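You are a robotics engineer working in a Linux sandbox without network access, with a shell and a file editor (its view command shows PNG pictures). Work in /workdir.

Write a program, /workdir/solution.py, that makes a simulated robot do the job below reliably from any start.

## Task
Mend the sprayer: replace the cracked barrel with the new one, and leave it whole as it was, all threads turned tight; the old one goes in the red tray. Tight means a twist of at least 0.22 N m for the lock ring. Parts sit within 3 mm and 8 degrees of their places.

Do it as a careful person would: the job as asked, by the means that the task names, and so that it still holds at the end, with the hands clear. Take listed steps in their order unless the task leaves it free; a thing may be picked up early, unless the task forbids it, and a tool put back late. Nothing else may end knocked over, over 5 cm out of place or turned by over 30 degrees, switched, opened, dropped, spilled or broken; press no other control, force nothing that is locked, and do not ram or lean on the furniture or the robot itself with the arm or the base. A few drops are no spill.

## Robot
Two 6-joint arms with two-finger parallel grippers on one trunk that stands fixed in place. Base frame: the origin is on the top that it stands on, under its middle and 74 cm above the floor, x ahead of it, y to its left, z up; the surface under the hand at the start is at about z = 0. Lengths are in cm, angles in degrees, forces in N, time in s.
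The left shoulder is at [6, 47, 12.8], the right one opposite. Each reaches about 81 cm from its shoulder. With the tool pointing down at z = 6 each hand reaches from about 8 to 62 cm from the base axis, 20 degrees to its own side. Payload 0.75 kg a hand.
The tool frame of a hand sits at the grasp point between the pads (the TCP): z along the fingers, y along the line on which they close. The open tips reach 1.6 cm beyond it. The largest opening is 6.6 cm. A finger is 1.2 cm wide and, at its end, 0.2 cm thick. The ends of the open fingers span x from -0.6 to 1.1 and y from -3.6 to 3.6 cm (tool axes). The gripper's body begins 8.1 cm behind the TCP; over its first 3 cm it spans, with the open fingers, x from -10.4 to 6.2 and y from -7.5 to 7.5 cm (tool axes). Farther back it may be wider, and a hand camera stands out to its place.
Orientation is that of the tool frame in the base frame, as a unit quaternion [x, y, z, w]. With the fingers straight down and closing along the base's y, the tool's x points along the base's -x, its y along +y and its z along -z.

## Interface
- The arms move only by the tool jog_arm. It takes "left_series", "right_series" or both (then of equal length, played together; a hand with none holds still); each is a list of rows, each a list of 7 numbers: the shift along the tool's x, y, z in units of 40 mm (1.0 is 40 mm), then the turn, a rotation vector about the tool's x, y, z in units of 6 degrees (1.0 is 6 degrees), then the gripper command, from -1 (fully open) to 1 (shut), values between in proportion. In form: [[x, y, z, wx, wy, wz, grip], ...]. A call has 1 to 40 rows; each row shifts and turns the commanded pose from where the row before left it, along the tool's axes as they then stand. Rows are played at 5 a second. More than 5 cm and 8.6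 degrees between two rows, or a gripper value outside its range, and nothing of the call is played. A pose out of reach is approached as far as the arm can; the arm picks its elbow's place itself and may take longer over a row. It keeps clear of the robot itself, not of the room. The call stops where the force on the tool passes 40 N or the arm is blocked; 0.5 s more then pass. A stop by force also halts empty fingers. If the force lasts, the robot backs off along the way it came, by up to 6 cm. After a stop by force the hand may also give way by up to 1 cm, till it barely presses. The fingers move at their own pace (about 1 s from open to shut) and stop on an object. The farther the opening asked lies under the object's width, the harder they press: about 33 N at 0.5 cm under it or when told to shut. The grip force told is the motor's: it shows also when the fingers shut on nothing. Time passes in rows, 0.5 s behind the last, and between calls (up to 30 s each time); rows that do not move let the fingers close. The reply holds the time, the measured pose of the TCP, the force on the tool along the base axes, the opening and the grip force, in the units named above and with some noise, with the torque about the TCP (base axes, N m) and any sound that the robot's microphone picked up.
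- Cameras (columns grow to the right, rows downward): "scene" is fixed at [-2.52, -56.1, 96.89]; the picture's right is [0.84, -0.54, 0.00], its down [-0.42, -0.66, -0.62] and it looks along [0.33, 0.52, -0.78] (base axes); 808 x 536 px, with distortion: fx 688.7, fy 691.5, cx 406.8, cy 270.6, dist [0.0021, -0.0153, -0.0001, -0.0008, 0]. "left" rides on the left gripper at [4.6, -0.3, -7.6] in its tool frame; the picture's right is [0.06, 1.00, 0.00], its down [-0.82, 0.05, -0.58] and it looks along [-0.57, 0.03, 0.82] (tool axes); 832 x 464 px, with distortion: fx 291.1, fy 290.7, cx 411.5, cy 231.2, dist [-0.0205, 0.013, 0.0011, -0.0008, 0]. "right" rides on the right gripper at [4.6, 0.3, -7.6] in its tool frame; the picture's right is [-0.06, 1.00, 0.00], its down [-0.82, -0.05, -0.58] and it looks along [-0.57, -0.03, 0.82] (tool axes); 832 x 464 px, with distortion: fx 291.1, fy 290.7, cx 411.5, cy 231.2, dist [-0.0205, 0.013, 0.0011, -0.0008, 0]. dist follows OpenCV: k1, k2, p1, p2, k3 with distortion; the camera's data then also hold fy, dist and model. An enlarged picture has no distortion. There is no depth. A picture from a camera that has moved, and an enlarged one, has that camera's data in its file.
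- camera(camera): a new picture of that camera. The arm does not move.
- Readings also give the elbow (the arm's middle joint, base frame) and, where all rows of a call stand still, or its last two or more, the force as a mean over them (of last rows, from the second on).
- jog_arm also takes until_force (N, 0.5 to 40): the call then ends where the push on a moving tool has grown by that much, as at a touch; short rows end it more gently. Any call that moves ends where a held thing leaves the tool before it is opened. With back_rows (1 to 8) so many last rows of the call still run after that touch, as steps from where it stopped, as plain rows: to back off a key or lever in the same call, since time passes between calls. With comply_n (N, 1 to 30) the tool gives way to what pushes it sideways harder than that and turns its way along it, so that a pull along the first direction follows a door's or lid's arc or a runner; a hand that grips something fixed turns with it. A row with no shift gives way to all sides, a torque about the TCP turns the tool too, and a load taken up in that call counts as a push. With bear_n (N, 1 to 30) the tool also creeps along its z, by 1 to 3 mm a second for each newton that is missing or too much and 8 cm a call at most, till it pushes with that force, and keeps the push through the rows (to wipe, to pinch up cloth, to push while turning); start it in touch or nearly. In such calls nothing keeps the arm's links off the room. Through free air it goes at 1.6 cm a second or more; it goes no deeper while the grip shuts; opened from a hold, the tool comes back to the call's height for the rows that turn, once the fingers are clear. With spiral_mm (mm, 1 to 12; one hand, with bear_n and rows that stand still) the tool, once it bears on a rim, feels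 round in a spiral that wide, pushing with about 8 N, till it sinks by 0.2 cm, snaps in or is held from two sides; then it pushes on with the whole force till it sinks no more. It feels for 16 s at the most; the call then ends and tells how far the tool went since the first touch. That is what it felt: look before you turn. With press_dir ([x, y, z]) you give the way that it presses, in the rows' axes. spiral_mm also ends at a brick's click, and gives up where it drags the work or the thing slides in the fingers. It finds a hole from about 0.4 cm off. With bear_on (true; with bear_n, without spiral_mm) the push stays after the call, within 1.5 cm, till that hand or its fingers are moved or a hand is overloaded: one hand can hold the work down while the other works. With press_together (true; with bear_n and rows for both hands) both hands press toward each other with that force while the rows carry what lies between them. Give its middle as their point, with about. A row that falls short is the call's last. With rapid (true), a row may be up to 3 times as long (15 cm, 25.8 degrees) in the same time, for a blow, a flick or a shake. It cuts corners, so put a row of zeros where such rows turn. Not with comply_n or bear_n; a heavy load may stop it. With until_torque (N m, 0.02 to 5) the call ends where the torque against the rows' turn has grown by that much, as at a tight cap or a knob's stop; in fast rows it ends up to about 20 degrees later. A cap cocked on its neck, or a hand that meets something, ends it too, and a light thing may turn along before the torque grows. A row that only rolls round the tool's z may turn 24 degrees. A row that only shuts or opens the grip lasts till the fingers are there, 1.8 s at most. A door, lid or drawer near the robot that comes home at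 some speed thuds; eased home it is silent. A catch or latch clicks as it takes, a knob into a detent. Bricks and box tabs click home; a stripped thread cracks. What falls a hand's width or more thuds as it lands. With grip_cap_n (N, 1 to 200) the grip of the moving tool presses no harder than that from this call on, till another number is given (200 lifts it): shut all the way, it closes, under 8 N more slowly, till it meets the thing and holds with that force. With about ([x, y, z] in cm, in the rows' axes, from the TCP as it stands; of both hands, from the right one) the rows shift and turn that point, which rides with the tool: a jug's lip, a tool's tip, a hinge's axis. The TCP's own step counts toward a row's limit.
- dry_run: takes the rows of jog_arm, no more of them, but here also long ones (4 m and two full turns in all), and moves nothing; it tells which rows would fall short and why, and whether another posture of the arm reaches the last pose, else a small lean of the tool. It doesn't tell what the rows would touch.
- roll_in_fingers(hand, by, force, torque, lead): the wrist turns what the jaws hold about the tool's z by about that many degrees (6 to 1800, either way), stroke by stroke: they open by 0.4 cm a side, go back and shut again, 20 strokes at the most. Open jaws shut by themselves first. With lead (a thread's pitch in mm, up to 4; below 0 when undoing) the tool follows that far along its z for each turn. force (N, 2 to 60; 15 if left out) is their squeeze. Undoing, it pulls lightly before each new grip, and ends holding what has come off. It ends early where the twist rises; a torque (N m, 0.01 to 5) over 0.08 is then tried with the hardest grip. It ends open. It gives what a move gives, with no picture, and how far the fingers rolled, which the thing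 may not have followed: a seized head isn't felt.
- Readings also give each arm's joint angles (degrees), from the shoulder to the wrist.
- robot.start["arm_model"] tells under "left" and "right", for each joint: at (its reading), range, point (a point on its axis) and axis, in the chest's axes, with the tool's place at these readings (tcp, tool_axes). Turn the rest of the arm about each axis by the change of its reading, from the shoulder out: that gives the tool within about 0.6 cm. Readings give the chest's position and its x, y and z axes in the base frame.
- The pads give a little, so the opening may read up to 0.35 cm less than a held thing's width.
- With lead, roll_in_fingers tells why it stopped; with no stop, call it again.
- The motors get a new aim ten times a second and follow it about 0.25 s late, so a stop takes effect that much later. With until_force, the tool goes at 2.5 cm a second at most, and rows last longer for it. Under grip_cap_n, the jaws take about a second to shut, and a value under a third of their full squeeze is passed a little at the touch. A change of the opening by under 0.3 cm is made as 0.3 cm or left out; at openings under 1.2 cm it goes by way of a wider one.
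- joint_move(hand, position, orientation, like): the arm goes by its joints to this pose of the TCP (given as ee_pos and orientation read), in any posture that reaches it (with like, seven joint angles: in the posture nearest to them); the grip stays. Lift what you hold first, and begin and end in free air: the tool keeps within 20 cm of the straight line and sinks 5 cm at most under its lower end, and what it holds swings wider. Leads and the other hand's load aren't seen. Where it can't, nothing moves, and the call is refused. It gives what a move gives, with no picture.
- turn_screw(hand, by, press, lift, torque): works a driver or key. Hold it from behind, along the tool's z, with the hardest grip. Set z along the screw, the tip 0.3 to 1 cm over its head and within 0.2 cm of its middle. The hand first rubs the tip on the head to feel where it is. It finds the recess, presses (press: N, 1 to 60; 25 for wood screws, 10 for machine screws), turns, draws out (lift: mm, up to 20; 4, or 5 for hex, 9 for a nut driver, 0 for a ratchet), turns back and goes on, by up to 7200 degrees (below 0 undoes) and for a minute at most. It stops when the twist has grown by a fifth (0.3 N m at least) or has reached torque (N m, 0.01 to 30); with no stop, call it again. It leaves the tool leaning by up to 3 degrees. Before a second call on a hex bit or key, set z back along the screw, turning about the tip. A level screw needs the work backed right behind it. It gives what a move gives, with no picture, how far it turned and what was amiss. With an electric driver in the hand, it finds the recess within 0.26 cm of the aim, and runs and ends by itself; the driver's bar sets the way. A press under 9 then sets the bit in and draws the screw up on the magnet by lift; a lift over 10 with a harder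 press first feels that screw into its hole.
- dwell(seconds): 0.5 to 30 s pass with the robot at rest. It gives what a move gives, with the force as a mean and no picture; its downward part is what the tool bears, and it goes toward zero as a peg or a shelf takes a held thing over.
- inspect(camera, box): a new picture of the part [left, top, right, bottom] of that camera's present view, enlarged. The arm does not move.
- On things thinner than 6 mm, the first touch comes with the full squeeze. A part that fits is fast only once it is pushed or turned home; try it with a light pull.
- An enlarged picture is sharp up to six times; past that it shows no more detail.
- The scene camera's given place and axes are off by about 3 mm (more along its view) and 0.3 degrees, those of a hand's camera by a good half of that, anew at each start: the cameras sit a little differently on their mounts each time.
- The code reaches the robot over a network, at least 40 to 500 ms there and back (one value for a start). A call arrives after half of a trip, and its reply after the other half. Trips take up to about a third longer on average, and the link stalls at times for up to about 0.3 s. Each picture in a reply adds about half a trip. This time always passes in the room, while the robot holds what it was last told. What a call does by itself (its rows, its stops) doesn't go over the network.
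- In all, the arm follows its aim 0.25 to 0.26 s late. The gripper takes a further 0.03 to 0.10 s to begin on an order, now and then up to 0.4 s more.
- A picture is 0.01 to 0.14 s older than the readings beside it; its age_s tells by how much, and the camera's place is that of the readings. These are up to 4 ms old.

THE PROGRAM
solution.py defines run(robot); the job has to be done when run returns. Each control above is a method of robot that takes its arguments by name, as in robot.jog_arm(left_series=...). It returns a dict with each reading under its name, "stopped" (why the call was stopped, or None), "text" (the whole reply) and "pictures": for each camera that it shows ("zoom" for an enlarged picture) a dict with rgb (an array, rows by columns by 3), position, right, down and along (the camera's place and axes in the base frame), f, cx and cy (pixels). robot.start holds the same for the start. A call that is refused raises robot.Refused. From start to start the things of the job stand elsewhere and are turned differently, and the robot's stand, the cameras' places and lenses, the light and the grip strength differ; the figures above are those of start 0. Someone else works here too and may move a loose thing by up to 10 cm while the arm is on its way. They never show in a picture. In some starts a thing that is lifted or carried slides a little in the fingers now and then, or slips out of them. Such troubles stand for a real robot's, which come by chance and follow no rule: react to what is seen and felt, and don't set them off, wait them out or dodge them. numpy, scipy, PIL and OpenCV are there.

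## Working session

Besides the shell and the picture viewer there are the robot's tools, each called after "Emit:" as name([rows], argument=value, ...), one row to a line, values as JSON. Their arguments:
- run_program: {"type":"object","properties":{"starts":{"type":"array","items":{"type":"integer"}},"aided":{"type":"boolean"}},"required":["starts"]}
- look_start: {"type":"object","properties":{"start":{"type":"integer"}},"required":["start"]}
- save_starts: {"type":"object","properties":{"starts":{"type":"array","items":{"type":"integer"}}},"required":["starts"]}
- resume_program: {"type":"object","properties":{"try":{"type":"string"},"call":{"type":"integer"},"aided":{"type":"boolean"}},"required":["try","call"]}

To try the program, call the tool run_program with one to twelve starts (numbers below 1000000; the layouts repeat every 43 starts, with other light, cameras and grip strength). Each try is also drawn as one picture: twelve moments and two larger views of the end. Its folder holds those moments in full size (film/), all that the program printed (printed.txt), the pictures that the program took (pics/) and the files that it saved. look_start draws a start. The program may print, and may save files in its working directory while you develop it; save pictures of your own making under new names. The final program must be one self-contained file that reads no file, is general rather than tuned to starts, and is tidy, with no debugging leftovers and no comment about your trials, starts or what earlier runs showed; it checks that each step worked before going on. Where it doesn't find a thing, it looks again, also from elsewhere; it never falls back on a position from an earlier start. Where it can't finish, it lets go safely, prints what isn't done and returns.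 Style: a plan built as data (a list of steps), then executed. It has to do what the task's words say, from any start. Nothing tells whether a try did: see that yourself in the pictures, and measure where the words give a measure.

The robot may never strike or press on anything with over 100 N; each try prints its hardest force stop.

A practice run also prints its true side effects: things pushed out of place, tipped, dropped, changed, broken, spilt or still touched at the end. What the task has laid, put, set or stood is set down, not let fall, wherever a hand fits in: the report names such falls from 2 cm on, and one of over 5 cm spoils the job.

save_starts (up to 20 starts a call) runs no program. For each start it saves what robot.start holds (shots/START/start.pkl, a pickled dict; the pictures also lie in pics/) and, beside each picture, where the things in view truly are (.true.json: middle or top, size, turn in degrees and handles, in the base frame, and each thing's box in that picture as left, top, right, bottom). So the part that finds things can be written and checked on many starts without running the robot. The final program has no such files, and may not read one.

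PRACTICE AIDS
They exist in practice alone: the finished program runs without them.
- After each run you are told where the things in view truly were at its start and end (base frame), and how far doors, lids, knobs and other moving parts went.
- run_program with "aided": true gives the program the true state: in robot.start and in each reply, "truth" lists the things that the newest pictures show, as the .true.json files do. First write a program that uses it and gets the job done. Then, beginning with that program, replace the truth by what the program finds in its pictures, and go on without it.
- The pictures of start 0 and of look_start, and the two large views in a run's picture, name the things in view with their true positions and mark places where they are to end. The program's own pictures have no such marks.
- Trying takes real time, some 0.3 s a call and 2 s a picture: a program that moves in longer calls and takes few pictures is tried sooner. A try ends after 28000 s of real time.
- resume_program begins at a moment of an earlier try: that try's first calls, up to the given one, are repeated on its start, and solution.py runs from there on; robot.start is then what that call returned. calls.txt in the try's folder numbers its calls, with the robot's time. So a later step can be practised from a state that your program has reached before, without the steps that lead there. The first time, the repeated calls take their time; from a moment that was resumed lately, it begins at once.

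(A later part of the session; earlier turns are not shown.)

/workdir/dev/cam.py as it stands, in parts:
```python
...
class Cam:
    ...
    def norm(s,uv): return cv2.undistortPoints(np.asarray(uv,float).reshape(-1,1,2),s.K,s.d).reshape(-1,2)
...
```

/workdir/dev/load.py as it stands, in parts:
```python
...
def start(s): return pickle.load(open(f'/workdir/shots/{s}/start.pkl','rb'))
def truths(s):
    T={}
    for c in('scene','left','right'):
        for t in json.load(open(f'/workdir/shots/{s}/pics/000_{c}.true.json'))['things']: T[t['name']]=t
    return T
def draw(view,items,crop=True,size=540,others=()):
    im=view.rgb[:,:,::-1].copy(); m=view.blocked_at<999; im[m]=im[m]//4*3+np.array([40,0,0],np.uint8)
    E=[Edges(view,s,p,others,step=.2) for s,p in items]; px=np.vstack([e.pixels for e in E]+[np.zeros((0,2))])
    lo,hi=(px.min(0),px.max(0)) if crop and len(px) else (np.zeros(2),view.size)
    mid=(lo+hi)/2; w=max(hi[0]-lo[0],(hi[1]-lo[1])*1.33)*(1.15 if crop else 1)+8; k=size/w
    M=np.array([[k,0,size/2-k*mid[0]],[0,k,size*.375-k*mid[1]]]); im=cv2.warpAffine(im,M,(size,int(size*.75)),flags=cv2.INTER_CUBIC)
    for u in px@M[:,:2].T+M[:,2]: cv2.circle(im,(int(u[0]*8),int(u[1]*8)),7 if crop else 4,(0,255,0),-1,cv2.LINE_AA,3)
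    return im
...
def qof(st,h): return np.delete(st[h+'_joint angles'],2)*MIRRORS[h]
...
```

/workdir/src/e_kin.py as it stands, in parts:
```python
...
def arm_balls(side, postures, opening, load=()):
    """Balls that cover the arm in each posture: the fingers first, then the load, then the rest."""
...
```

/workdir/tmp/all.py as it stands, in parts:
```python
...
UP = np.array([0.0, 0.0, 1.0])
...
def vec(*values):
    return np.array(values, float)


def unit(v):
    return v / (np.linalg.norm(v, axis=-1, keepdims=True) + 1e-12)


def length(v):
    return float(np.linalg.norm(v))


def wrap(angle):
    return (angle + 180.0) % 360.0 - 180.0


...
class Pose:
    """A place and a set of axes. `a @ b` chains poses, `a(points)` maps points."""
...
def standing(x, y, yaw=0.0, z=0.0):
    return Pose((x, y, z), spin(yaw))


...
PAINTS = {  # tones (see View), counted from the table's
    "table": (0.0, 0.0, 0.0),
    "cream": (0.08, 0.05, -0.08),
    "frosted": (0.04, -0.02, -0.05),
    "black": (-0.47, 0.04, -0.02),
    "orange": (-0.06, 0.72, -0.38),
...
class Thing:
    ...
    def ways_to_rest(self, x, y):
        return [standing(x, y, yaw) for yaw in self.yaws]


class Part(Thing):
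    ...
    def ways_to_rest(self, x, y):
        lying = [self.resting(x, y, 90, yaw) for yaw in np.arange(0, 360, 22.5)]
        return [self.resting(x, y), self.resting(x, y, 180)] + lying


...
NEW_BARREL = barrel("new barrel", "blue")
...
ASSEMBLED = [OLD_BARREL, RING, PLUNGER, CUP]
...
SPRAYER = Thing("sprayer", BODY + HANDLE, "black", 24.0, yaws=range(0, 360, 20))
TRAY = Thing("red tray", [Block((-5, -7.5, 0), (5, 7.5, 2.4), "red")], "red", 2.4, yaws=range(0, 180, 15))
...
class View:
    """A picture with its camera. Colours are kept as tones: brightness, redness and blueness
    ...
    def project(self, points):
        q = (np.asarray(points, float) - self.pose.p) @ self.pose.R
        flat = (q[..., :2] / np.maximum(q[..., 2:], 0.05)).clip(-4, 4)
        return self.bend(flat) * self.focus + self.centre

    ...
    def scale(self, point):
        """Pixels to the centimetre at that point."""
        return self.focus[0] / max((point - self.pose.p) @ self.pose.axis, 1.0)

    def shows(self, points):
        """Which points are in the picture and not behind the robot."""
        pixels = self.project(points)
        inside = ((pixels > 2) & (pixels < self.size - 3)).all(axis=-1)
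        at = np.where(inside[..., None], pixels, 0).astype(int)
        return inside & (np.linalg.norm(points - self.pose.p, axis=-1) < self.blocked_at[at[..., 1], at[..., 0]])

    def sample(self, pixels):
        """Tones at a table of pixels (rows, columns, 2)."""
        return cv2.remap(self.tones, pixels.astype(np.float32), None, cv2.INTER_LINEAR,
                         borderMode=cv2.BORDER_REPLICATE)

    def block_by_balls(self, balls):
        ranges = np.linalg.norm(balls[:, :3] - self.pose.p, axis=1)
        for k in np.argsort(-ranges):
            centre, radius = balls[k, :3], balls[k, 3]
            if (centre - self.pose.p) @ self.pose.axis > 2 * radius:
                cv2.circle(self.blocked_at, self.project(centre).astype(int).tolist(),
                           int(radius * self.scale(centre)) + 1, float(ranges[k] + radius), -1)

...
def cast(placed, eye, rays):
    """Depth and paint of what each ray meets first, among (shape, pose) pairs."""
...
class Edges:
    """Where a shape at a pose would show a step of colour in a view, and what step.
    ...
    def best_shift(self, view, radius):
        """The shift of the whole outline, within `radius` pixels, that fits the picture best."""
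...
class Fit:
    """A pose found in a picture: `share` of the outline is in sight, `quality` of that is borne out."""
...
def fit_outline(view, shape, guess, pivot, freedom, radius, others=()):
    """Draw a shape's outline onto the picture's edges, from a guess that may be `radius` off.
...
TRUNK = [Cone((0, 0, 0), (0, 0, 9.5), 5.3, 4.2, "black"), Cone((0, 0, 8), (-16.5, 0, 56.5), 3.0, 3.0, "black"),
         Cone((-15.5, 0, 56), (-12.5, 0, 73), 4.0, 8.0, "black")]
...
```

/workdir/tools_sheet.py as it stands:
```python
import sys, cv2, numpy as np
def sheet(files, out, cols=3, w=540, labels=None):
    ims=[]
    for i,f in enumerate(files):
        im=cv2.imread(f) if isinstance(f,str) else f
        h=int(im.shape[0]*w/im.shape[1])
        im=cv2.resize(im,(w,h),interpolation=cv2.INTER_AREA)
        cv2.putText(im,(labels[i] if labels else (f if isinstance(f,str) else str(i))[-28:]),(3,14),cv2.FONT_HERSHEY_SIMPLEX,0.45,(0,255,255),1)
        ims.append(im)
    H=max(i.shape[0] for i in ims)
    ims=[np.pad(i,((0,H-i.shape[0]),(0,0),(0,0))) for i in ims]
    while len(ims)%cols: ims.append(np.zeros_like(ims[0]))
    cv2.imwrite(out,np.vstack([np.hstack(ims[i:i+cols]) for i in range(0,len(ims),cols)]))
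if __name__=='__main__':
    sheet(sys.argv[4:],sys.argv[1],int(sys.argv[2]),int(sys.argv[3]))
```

View /workdir/tmp/a.png

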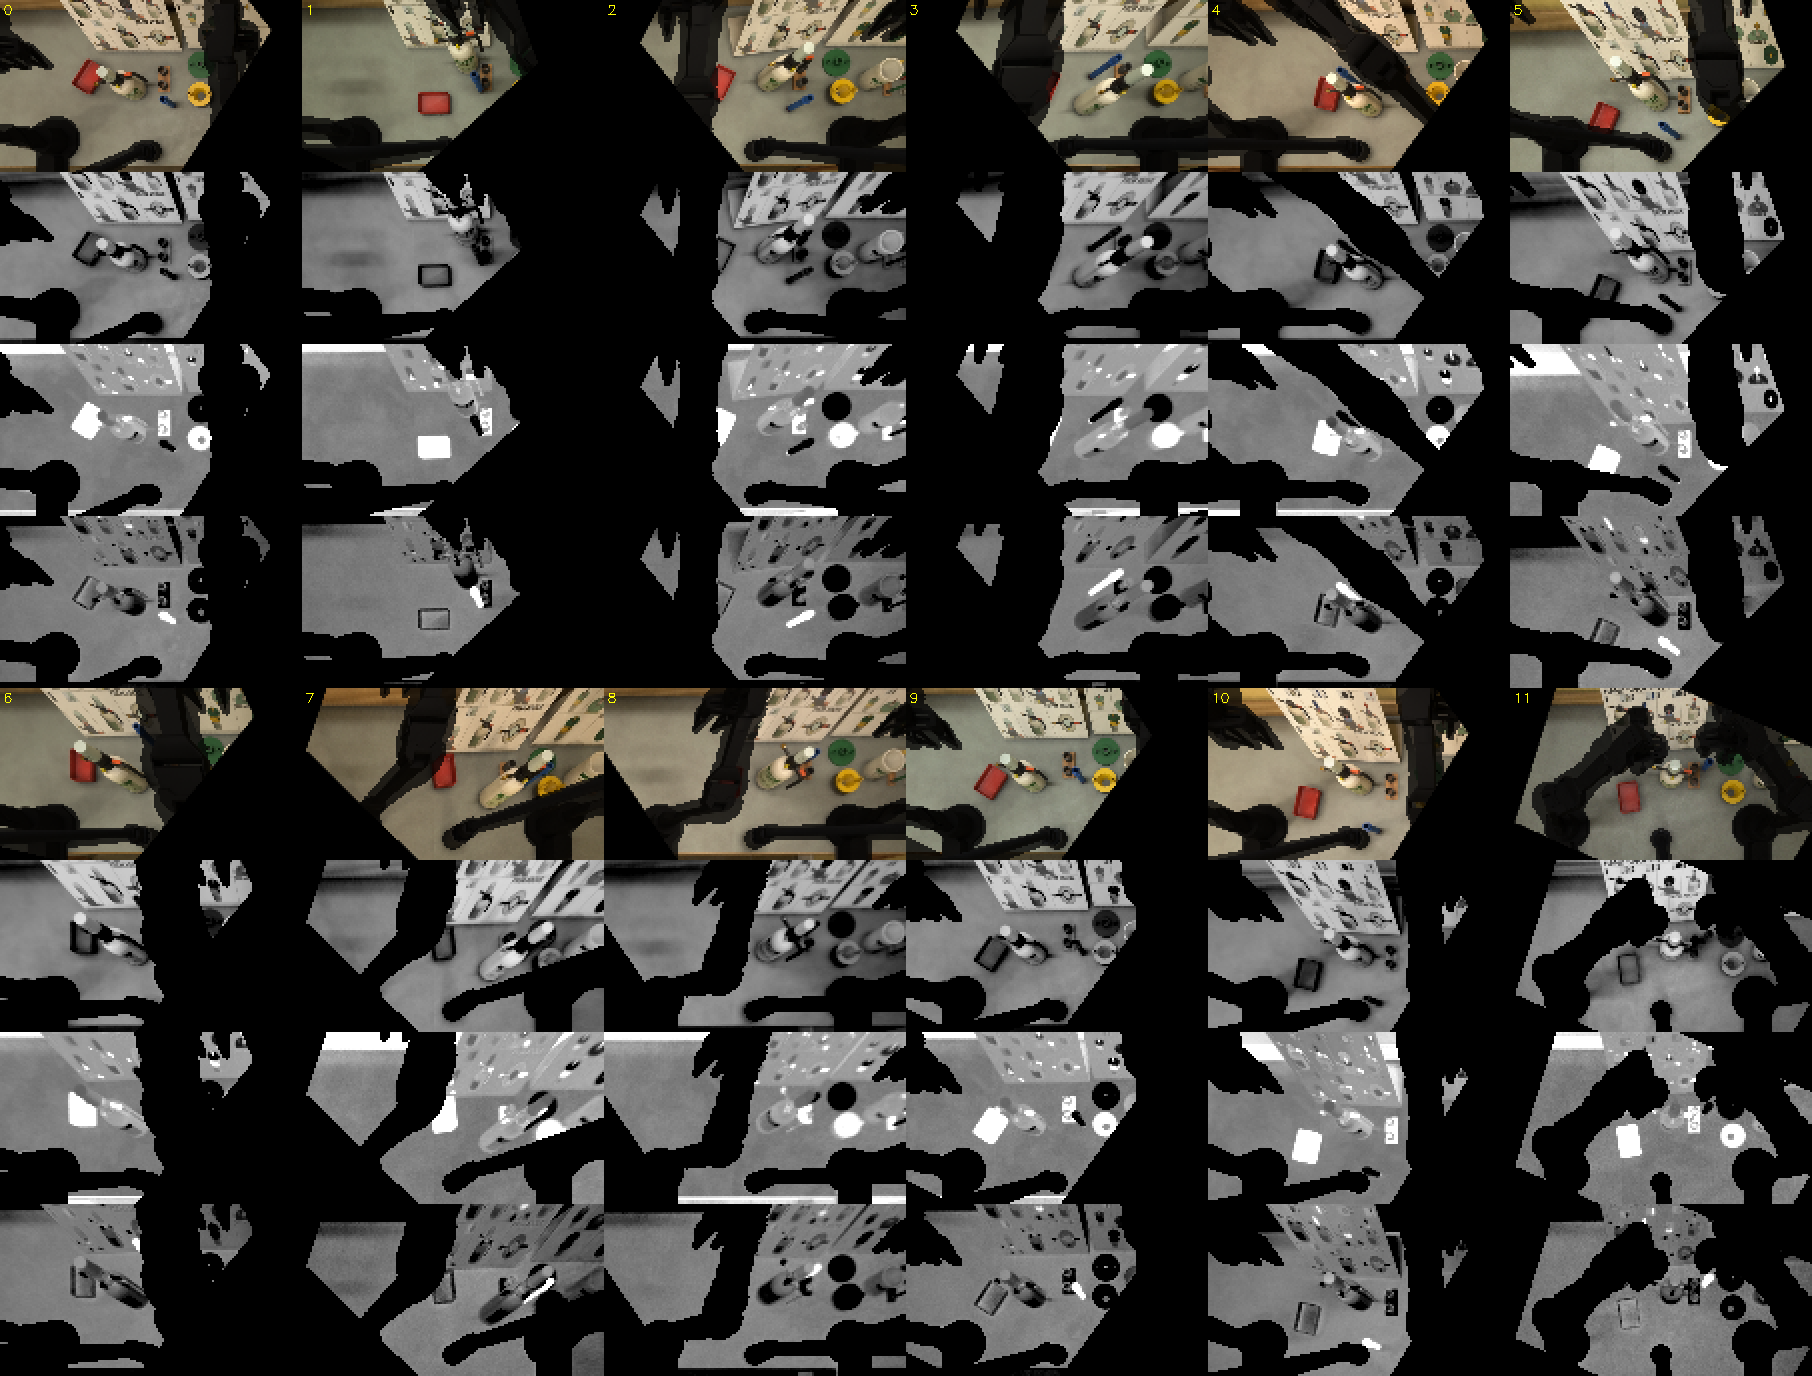

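```bash
cd /workdir && cat > src/f_bench.py <<'E'


# ---------------------------------------------------------------- what is known of the table

CORNER = vec(-10, -75, 0)
GRID = CORNER + np.stack(np.meshgrid(np.arange(86), np.arange(151), [0], indexing="ij"), axis=-1)[:, :, 0]
GRID_X, GRID_Y = GRID[..., 0], GRID[..., 1]
TABLE_TOP = (GRID_X > -7) & (GRID_X < 62) & (GRID_Y > -62)
UNSEEN, BARE, CLUTTER, WHITE = range(4)
GROUND_HEIGHTS = vec(2.5, 0.0, 4.4, 9.0)
LEAFLET_SLOPE, LEAFLET_HEIGHT = 1.8, 27.5


def cells(points):
    """Indices of the grid cells under some points."""
    at = np.rint(np.asarray(points)[..., :2] - CORNER[:2]).astype(int)
    return at[..., 0].clip(0, GRID.shape[0] - 1), at[..., 1].clip(0, GRID.shape[1] - 1)


class Bench:
    """The places of the things of the job, and a map of whatever else is on the table."""

    def __init__(self):
        self.places = {}
        self.fitted = list(ASSEMBLED)
        self.charts = {"scene": np.zeros(GRID_X.shape, int), "hand": np.zeros(GRID_X.shape, int)}
        self.redraw()

    def shape(self, thing):
        if thing is SPRAYER:
            return SPRAYER.shape + [solid for part in self.fitted for solid in part.seated]
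        return thing.shape

    def placed(self, *but):
        return [(self.shape(thing), pose) for thing, pose in self.places.items() if thing not in but]

    def seat(self, part):
        return self.places[SPRAYER] @ Pose(part.seat * UP)

    def open_ground(self, view):
        """The cells that a view shows from high enough, with no known thing before them."""
        rays = unit(GRID - view.pose.p)
        covered = np.isfinite(cast(self.placed() + [(TRUNK, Pose())], view.pose.p, rays.reshape(-1, 3))[0])
        covered = ndimage.binary_dilation(covered.reshape(GRID_X.shape), np.ones((3, 3)), 2)
        return view.shows(GRID) & (rays[..., 2] < -0.45) & ~covered

    def tones_over(self, view, height=0.0):
        """Tones above every cell, counted from the table's; None if too little table shows."""
        middle = self.open_ground(view) & (GRID_X > 0) & (GRID_X < 42) & (GRID_Y > -30)
        if middle.sum() < 80:
            return None
        table = np.median(view.sample(view.project(GRID))[middle], axis=0)
        return view.sample(view.project(GRID + height * UP)) - table

    def chart(self, view, source):
        tones = self.tones_over(view)
        if tones is None:
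            return
        bright, red, blue = np.moveaxis(cv2.medianBlur(tones, 3), -1, 0)
        bare = (np.hypot(red, blue) < 0.055) & (bright > -0.3)
        white = (np.hypot(red, blue) < 0.25) & (bright > 0.02)
        solid = ndimage.binary_opening(~bare, np.ones((2, 2)))
        seen = self.open_ground(view)
        self.charts[source][seen] = np.where(solid, np.where(white, WHITE, CLUTTER), BARE)[seen]
        self.redraw()

    def redraw(self):
        """Heights from the charts. A wide white patch is a leaflet, which leans back from its foot."""
        self.ground = np.where(self.charts["scene"] != UNSEEN, self.charts["scene"], self.charts["hand"])
        sheet = ndimage.binary_closing((self.ground == WHITE) & (GRID_X > 32), np.ones((5, 5)))
        sheet = ndimage.binary_opening(sheet, np.ones((4, 15)))
        foot = ndimage.minimum_filter1d(np.where(sheet, GRID_X, 62).min(axis=0), 11)
        heights = np.maximum(GROUND_HEIGHTS[self.ground], (LEAFLET_SLOPE * (GRID_X - foot + 2)).clip(0, LEAFLET_HEIGHT))
        self.heights = np.where(sheet & (GRID_X < foot + 3), 4.4, heights)
        self.room = ndimage.distance_transform_edt(np.arange(42) + 0.5 > self.heights[..., None])
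        self.bare_within = ndimage.distance_transform_edt((self.ground == BARE) & TABLE_TOP)

    def hunt(self, view, thing):
        """Search a whole view for a thing: where its colour shows, in every way that it can rest."""
        shape, others = self.shape(thing), self.placed(thing)
        spots = []
        for height in {thing.ways_to_rest(0, 0)[k](thing.middle)[2] for k in (0, -1)}:
            tones = self.tones_over(view, height)
            if tones is None:
                return Fit(Pose())
            paint = vec(*PAINTS[thing.paint])
            alike = np.linalg.norm((tones - paint) * (0.7, 1, 1), axis=2) < 0.1 + 0.35 * length(paint)
            alike &= np.linalg.norm(tones - cv2.blur(tones, (25, 25)), axis=2) > 0.08
            alike &= view.shows(GRID + height * UP) & TABLE_TOP & (self.heights < 12)
            mass = cv2.GaussianBlur(alike.astype(np.float32), (0, 0), 2.0)
            peaks = np.argwhere((mass == ndimage.maximum_filter(mass, 5)) & (mass > 0.07))
            spots += [(mass[i, j], height, GRID[i, j]) for i, j in peaks]
        tried = []
        for _, height, spot in sorted(spots, key=lambda case: -case[0])[:10]:
            for pose in thing.ways_to_rest(*spot[:2]):
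                if abs(pose(thing.middle)[2] - height) < 0.1:
                    edges = Edges(view, shape, pose, others, step=0.6)
                    if len(edges) > 10:
                        score = edges.best_shift(view, 4.0 * view.scale(pose(thing.middle)))[1]
                        tried.append((Fit(pose, score, edges.share).merit, pose))
        fits = [fit_outline(view, shape, pose, pose(thing.middle), (4, 0.4, 3, 15), 4.0, others)
                for _, pose in sorted(tried, key=lambda case: -case[0])[:5]]
        return max(fits, key=lambda fit: fit.merit, default=Fit(Pose()))
E
cd dev && cat > t8.py <<'E'
from load import *
names={SPRAYER:'hand sprayer',TRAY:'red tray',NEW_BARREL:'barrel'}
ims=[];maps=[]
for s in range(20):
    st=start(s); v=View(st['pictures']['scene']); T=truths(s); b=Bench()
    for h in('left','right'): v.block_by_balls(arm_balls(h,qof(st,h),6.6)[0]+(0,0,0,.6))
    o='%2d '%s
    for th in names:
        t0=time.time(); f=b.hunt(v,th); t=T.get(names[th])
        if f: b.places[th]=f.pose
        o+='| %s q%.2f s%.2f %.1fs '%('ok' if f else '--',f.quality,f.share,time.time()-t0)
        if t: o+='%s y%4.0f t%3.0f '%((f.pose(th.middle if th is not SPRAYER else vec(.12,0,7.9))-t['centre']).round(1),wrap(f.pose.yaw-t['yaw']) if th is not NEW_BARREL else 0,f.pose.tilt)
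    print(o); b.chart(v,'scene')
    im=draw(v,b.placed(),crop=False,size=500)
    m=np.array([(90,60,60),(200,200,200),(0,140,255),(255,255,255)],np.uint8)[b.ground]; m[b.heights>9]=np.array([255,0,255])*(b.heights[b.heights>9,None]/30)
    ims.append(im); maps.append(cv2.resize(m[::-1,::-1],None,fx=3,fy=3,interpolation=0))
sheet(ims,'/workdir/tmp/b.png',4,500); sheet(maps,'/workdir/tmp/a.png',4,453)
E
python t8.py
```

```text
 0 | ok q0.92 s1.00 6.1s [-0.7 -0.3 -0.1] y   0 t  0 | ok q0.96 s0.75 0.9s [-0.5  0.1 -0.5] y-178 t  6 | ok q0.76 s1.00 0.6s [-0.6 -0.3 -0.2] y   0 t  4 
 1 | ok q0.91 s1.00 3.9s [ 0.4  0.5 -0. ] y  -0 t  0 | ok q0.96 s0.83 0.5s [ 1.   1.4 -0.4] y-179 t  4 | ok q0.75 s1.00 0.5s [ 0.6  0.7 -0.2] y   0 t  3 
 2 | ok q0.95 s0.91 4.1s [ 0.1 -0.  -0.2] y   0 t  0 | ok q0.81 s1.00 0.3s [ 0.5  0.4 -0.7] y 179 t  7 | ok q0.71 s1.00 0.3s [ 0.7  0.2 -0.7] y   0 t  1 
 3 | ok q0.94 s1.00 3.7s [0.3 0.  0.1] y   1 t  0 | ok q0.93 s0.59 0.4s [ 0.8 -0.1 -0.4] y 179 t  4 | ok q0.76 s1.00 0.4s [ 0.6 -0.6 -0.3] y   0 t  3 
 4 | ok q0.90 s1.00 3.4s [-0.3  0.1 -0. ] y  -0 t  1 | ok q1.00 s0.33 0.3s | ok q0.75 s1.00 0.4s [ 0.3 -0.6 -0.3] y   0 t  3 
 5 | ok q0.87 s1.00 4.9s [-0.   0.8 -0.2] y  -0 t  0 | ok q0.89 s0.83 0.4s [ 0.3  1.3 -0.3] y-179 t  6 | ok q0.67 s1.00 0.5s [-0.1  1.1 -0.4] y   0 t 86 
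 6 | -- q0.37 s1.00 4.1s [-18.6  45.   -0. ] y 157 t  3 | ok q0.69 s1.00 0.2s [-0.6 -1.2 -0.1] y 179 t  6 | ok q0.66 s1.00 0.3s [ 1.6  2.4 -3.7] y   0 t 86 
 7 | ok q0.90 s1.00 3.5s [-0.4  0.1 -0.1] y   0 t  1 | ok q0.87 s0.87 0.3s [-0.3  0.9 -0.5] y-175 t  6 | ok q0.74 s0.91 0.3s [-0.3  0.5 -0.2] y   0 t  3 
 8 | ok q0.95 s1.00 3.5s [-1.1 -0.4 -0.2] y  -0 t  1 | ok q0.79 s1.00 0.3s [-1.2 -0.1 -0.4] y 178 t  6 | ok q0.76 s1.00 0.3s [-0.9 -0.3 -0.3] y   0 t  3 
 9 | ok q0.86 s1.00 3.5s [0.2 0.4 0.1] y  -1 t  1 | ok q0.95 s0.68 0.2s [ 0.9  1.3 -0.1] y 178 t  4 | ok q0.98 s0.30 0.3s [ 5.1  5.1 -3.7] y   0 t 88 
10 | ok q0.81 s0.80 3.4s [-0.8 -0.3  0. ] y   0 t  1 | ok q0.88 s0.82 0.3s [-0.3  0.6 -0.5] y 180 t  4 | ok q0.72 s1.00 0.5s [-0.4  0.4 -0.3] y   0 t  2 
11 | ok q0.91 s1.00 3.7s [ 0.   0.4 -0. ] y   0 t  0 | ok q0.92 s0.70 0.3s | ok q0.76 s0.50 0.4s [ 5.  -7.  -3.7] y   0 t 90 
12 | -- q0.31 s1.00 3.7s [-10.  -36.3   0. ] y  68 t  1 | -- q0.27 s1.00 0.1s | -- q0.45 s1.00 0.2s [ 2.9 -7.1 -3.7] y   0 t 90 
13 | ok q0.96 s1.00 3.4s [ 0.2  0.4 -0.2] y  -0 t  0 | ok q0.93 s1.00 0.4s [ 0.7  0.9 -0.6] y 180 t  6 | ok q0.69 s1.00 0.3s [ 0.4  0.5 -0.2] y   0 t  2 
14 | ok q0.90 s1.00 3.6s [-0.2  0.1 -0.2] y   0 t  0 | ok q0.93 s1.00 0.4s [ 0.1  0.5 -0.5] y 178 t  6 | ok q0.71 s1.00 0.3s [-0.2  0.1 -0.2] y   0 t  5 
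15 | -- q0.33 s1.00 3.7s [-12.2  42.5   0.2] y  91 t  2 | ok q0.55 s1.00 0.2s [ 0.9  0.8 -0.1] y-178 t  4 | ok q0.95 s0.36 0.3s [ 0.3  0.3 -0. ] y   0 t  3 
16 | ok q0.91 s1.00 3.5s [-0.4  0.2 -0.3] y   0 t  1 | ok q0.78 s1.00 0.3s [-0.2  0.4 -0.4] y-178 t  7 | ok q0.64 s1.00 0.3s [-0.3  0.5 -0.7] y   0 t  4 
17 | ok q0.96 s1.00 3.7s [ 0.3  0.3 -0. ] y   0 t  0 | ok q0.79 s1.00 0.3s [ 0.6  1.1 -0.4] y-179 t  7 | ok q0.91 s0.30 0.3s [ 0.5 -0.1 -0.4] y   0 t 89 
18 | -- q0.37 s1.00 3.4s [ -0.9 -11.4   0. ] y-177 t  5 | ok q0.88 s1.00 0.4s [ 0.3 -0.  -0.6] y 179 t  3 | ok q0.74 s1.00 0.2s [ 0.3 -0.  -0.2] y   0 t  1 
19 | ok q0.94 s1.00 3.5s [ 0.3  0.2 -0. ] y  -0 t  1 | ok q0.92 s1.00 0.3s [ 1.   1.1 -0.8] y 179 t  4 | ok q0.77 s1.00 0.3s [ 0.7  0.4 -0.2] y   0 t  2 
```

View /workdir/tmp/a.png

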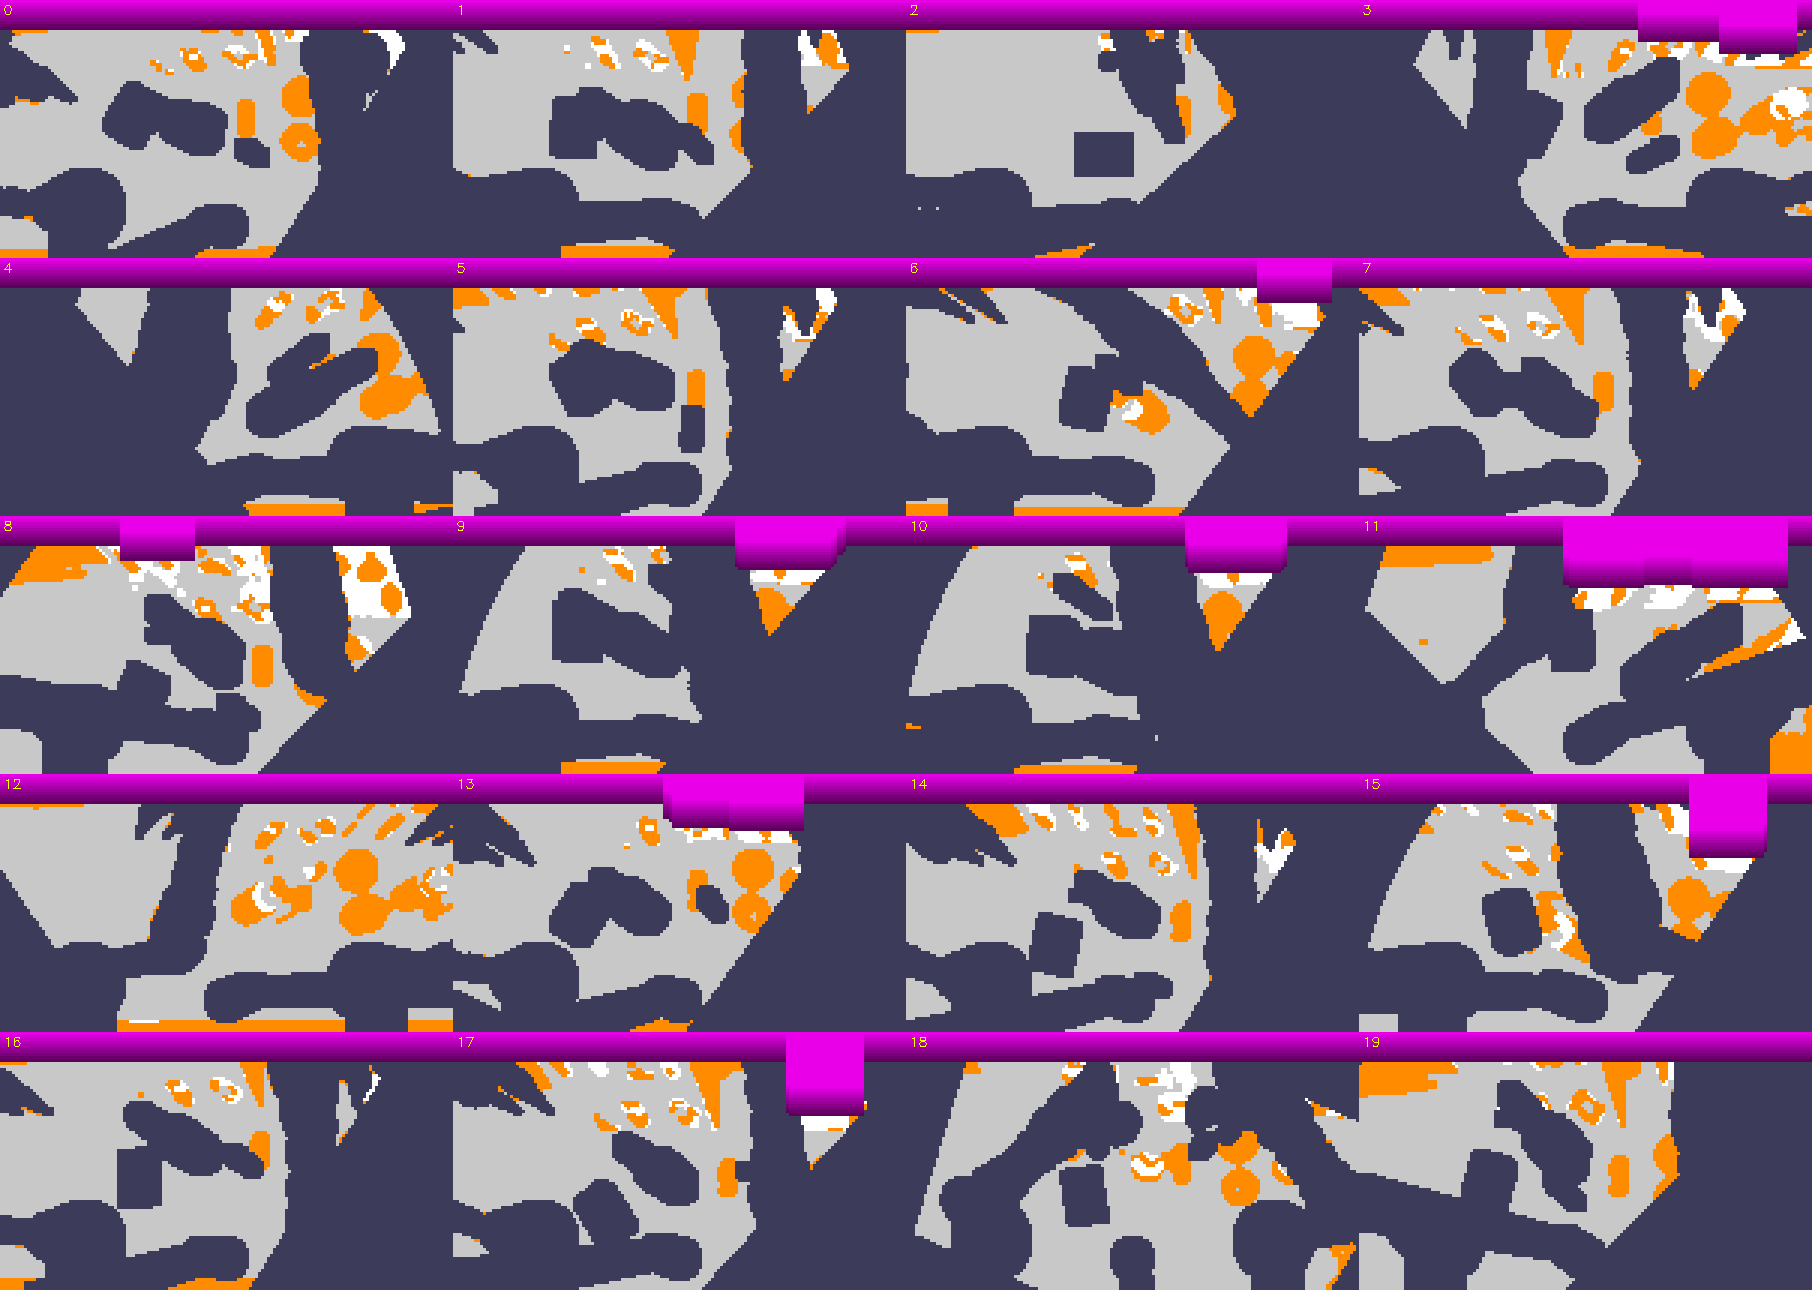

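```bash
cd /workdir/dev && cat > t9.py <<'E'
from load import *
LX={0:50.4,1:48.8,2:51.6,5:45,6:50.4,7:46,8:36.5,9:50.7,10:50.5,13:49.7,14:39,15:38.4,16:49.5,17:41,18:43.5,19:40.6}
for s in range(20):
    st=start(s); v=View(st['pictures']['scene']); T=truths(s); b=Bench()
    for h in('left','right'): v.block_by_balls(arm_balls(h,qof(st,h),6.6)[0]+(0,0,0,.6))
    b.places[SPRAYER]=standing(*T['hand sprayer']['centre'][:2],T['hand sprayer']['yaw'])
    t=cv2.medianBlur(b.tones_over(v),3); og=b.open_ground(v); x0=LX.get(s,52); y0=T['hand sprayer']['centre'][1]
    tab=og&(GRID_X>-5)&(GRID_X<x0-4)&(GRID_Y>-5)&(np.hypot(t[...,1],t[...,2])<.12); lf=og&(GRID_X>x0+3)&(GRID_X<x0+14)&(abs(GRID_Y-5)<14)
    w=t[...,1]-t[...,2]
    P=lambda a,m,q:np.percentile(a[m],q) if m.sum() else 0
    print('%2d table b'%s,P(t[...,0],tab,[1,50,99]),'w',P(w,tab,[1,50,99])*10,'| leaf b',P(t[...,0],lf,[30,60,90]),'w',P(w,lf,[5,30,60])*10,'r',P(t[...,1],lf,[5,50])*10,'rt',P(t[...,1],tab,[1,99])*10)
E
python t9.py
```

```text
 0 table b [-0.17  0.    0.03] w [-0.28  0.    0.32] | leaf b [0.03 0.15 0.16] w [0.4  0.51 0.66] r [0.18 0.48] rt [-0.14  0.31]
 1 table b [-0.16  0.02  0.04] w [-0.24  0.01  0.45] | leaf b [-0.14  0.08  0.17] w [0.13 0.52 1.13] r [0.05 0.47] rt [-0.13  0.47]
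 2 table b [-0.1   0.01  0.05] w [-0.25  0.01  0.27] | leaf b [0.06 0.18 0.2 ] w [0.43 0.46 0.49] r [0.38 0.42] rt [-0.13  0.2 ]
 3 table b [-0.06  0.01  0.05] w [-0.14 -0.    0.18] | leaf b [-0.04  0.14  0.16] w [0.14 0.54 0.6 ] r [-0.01  0.47] rt [-0.14  0.15]
 4 table b [-0.04  0.02  0.04] w [-0.11  0.01  0.35] | leaf b [0.15 0.16 0.17] w [-0.06  0.38  0.4 ] r [-0.21  0.44] rt [-0.11  0.37]
 5 table b [-0.2   0.01  0.04] w [-0.36  0.02  0.39] | leaf b [-0.14 -0.01  0.12] w [-0.01  0.16  0.62] r [0.01 0.47] rt [-0.14  0.38]
 6 table b [-0.13  0.    0.03] w [-0.25 -0.    0.31] | leaf b [0.15 0.16 0.16] w [-0.06  0.58  0.6 ] r [-0.08  0.48] rt [-0.16  0.16]
 7 table b [-0.16  0.    0.03] w [-0.28  0.02  0.34] | leaf b [-0.14 -0.03  0.16] w [0.07 0.26 0.78] r [0.04 0.39] rt [-0.12  0.31]
 8 table b [-0.12  0.    0.05] w [-0.43 -0.    0.26] | leaf b [0.02 0.13 0.14] w [0.42 0.55 0.63] r [0.38 0.51] rt [-0.14  0.22]
 9 table b [-0.16  0.    0.04] w [-0.2  -0.02  0.58] | leaf b [0.01 0.1  0.16] w [-8.9   0.41  0.47] r [-3.59  0.41] rt [-0.13  0.72]
10 table b [-0.19  0.    0.03] w [-0.41 -0.01  0.18] | leaf b [0.07 0.14 0.16] w [0.35 0.41 0.48] r [-0.2   0.43] rt [-0.15  0.23]
11 table b [-0.11  0.01  0.04] w [-0.26  0.06  0.87] | leaf b [0.2  0.21 0.22] w [0.37 0.69 0.71] r [0.34 0.51] rt [-0.16  0.69]
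12 table b [-0.09  0.01  0.05] w [-0.22  0.02  0.32] | leaf b [0.11 0.14 0.15] w [0.13 0.36 0.41] r [0.03 0.42] rt [-0.15  0.15]
13 table b [-0.14  0.01  0.03] w [-0.21 -0.01  0.36] | leaf b [0.03 0.14 0.16] w [0.4  0.56 0.7 ] r [0.05 0.49] rt [-0.14  0.42]
14 table b [-0.18  0.01  0.03] w [-0.4   0.03  0.42] | leaf b [0.04 0.09 0.15] w [0.24 0.43 0.56] r [0.17 0.44] rt [-0.14  0.32]
15 table b [-0.12  0.    0.03] w [-0.23  0.    0.5 ] | leaf b [0.03 0.13 0.14] w [0.5  0.55 0.61] r [0.37 0.41] rt [-0.1   0.41]
16 table b [-0.16  0.    0.03] w [-0.15 -0.01  0.25] | leaf b [0.04 0.14 0.15] w [0.39 0.42 0.52] r [0.26 0.47] rt [-0.15  0.26]
17 table b [-0.2   0.    0.04] w [-0.28 -0.    0.44] | leaf b [0.03 0.12 0.15] w [0.43 0.58 0.82] r [0.11 0.45] rt [-0.12  0.36]
18 table b [-0.18  0.    0.05] w [-0.26  0.    0.45] | leaf b [0.13 0.17 0.2 ] w [0.41 0.53 0.59] r [0.36 0.45] rt [-0.15  0.33]
19 table b [-0.21  0.03  0.08] w [-0.49  0.04  0.29] | leaf b [-0.01  0.11  0.15] w [0.39 0.57 0.75] r [0.2  0.51] rt [-0.17  0.22]
```

```bash
cd /workdir; ls; ls src dev runs; wc -l src/*.py
```

```text
dev
pics
runs
shots
solution.py
src
start0
tmp
tools_sheet.py
dev:
__pycache__
cam.py
kin.py
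leaf.py
lib0.py
load.py
show.py
t1.py
t2.py
t3.py
t4.py
t5.py
t6.py
t7.py
t8.py
t9.py
tune.py

runs:
002_start0
003_start0
004_start0
005_start0
006_start0
007_start0
008_start0
009_start0
010_start0
011_start0

src:
a_geom.py
b_shapes.py
c_parts.py
d_vision.py
e_kin.py
f_bench.py
  103 src/a_geom.py
   94 src/b_shapes.py
   93 src/c_parts.py
  201 src/d_vision.py
   85 src/e_kin.py
  103 src/f_bench.py
  679 total
```

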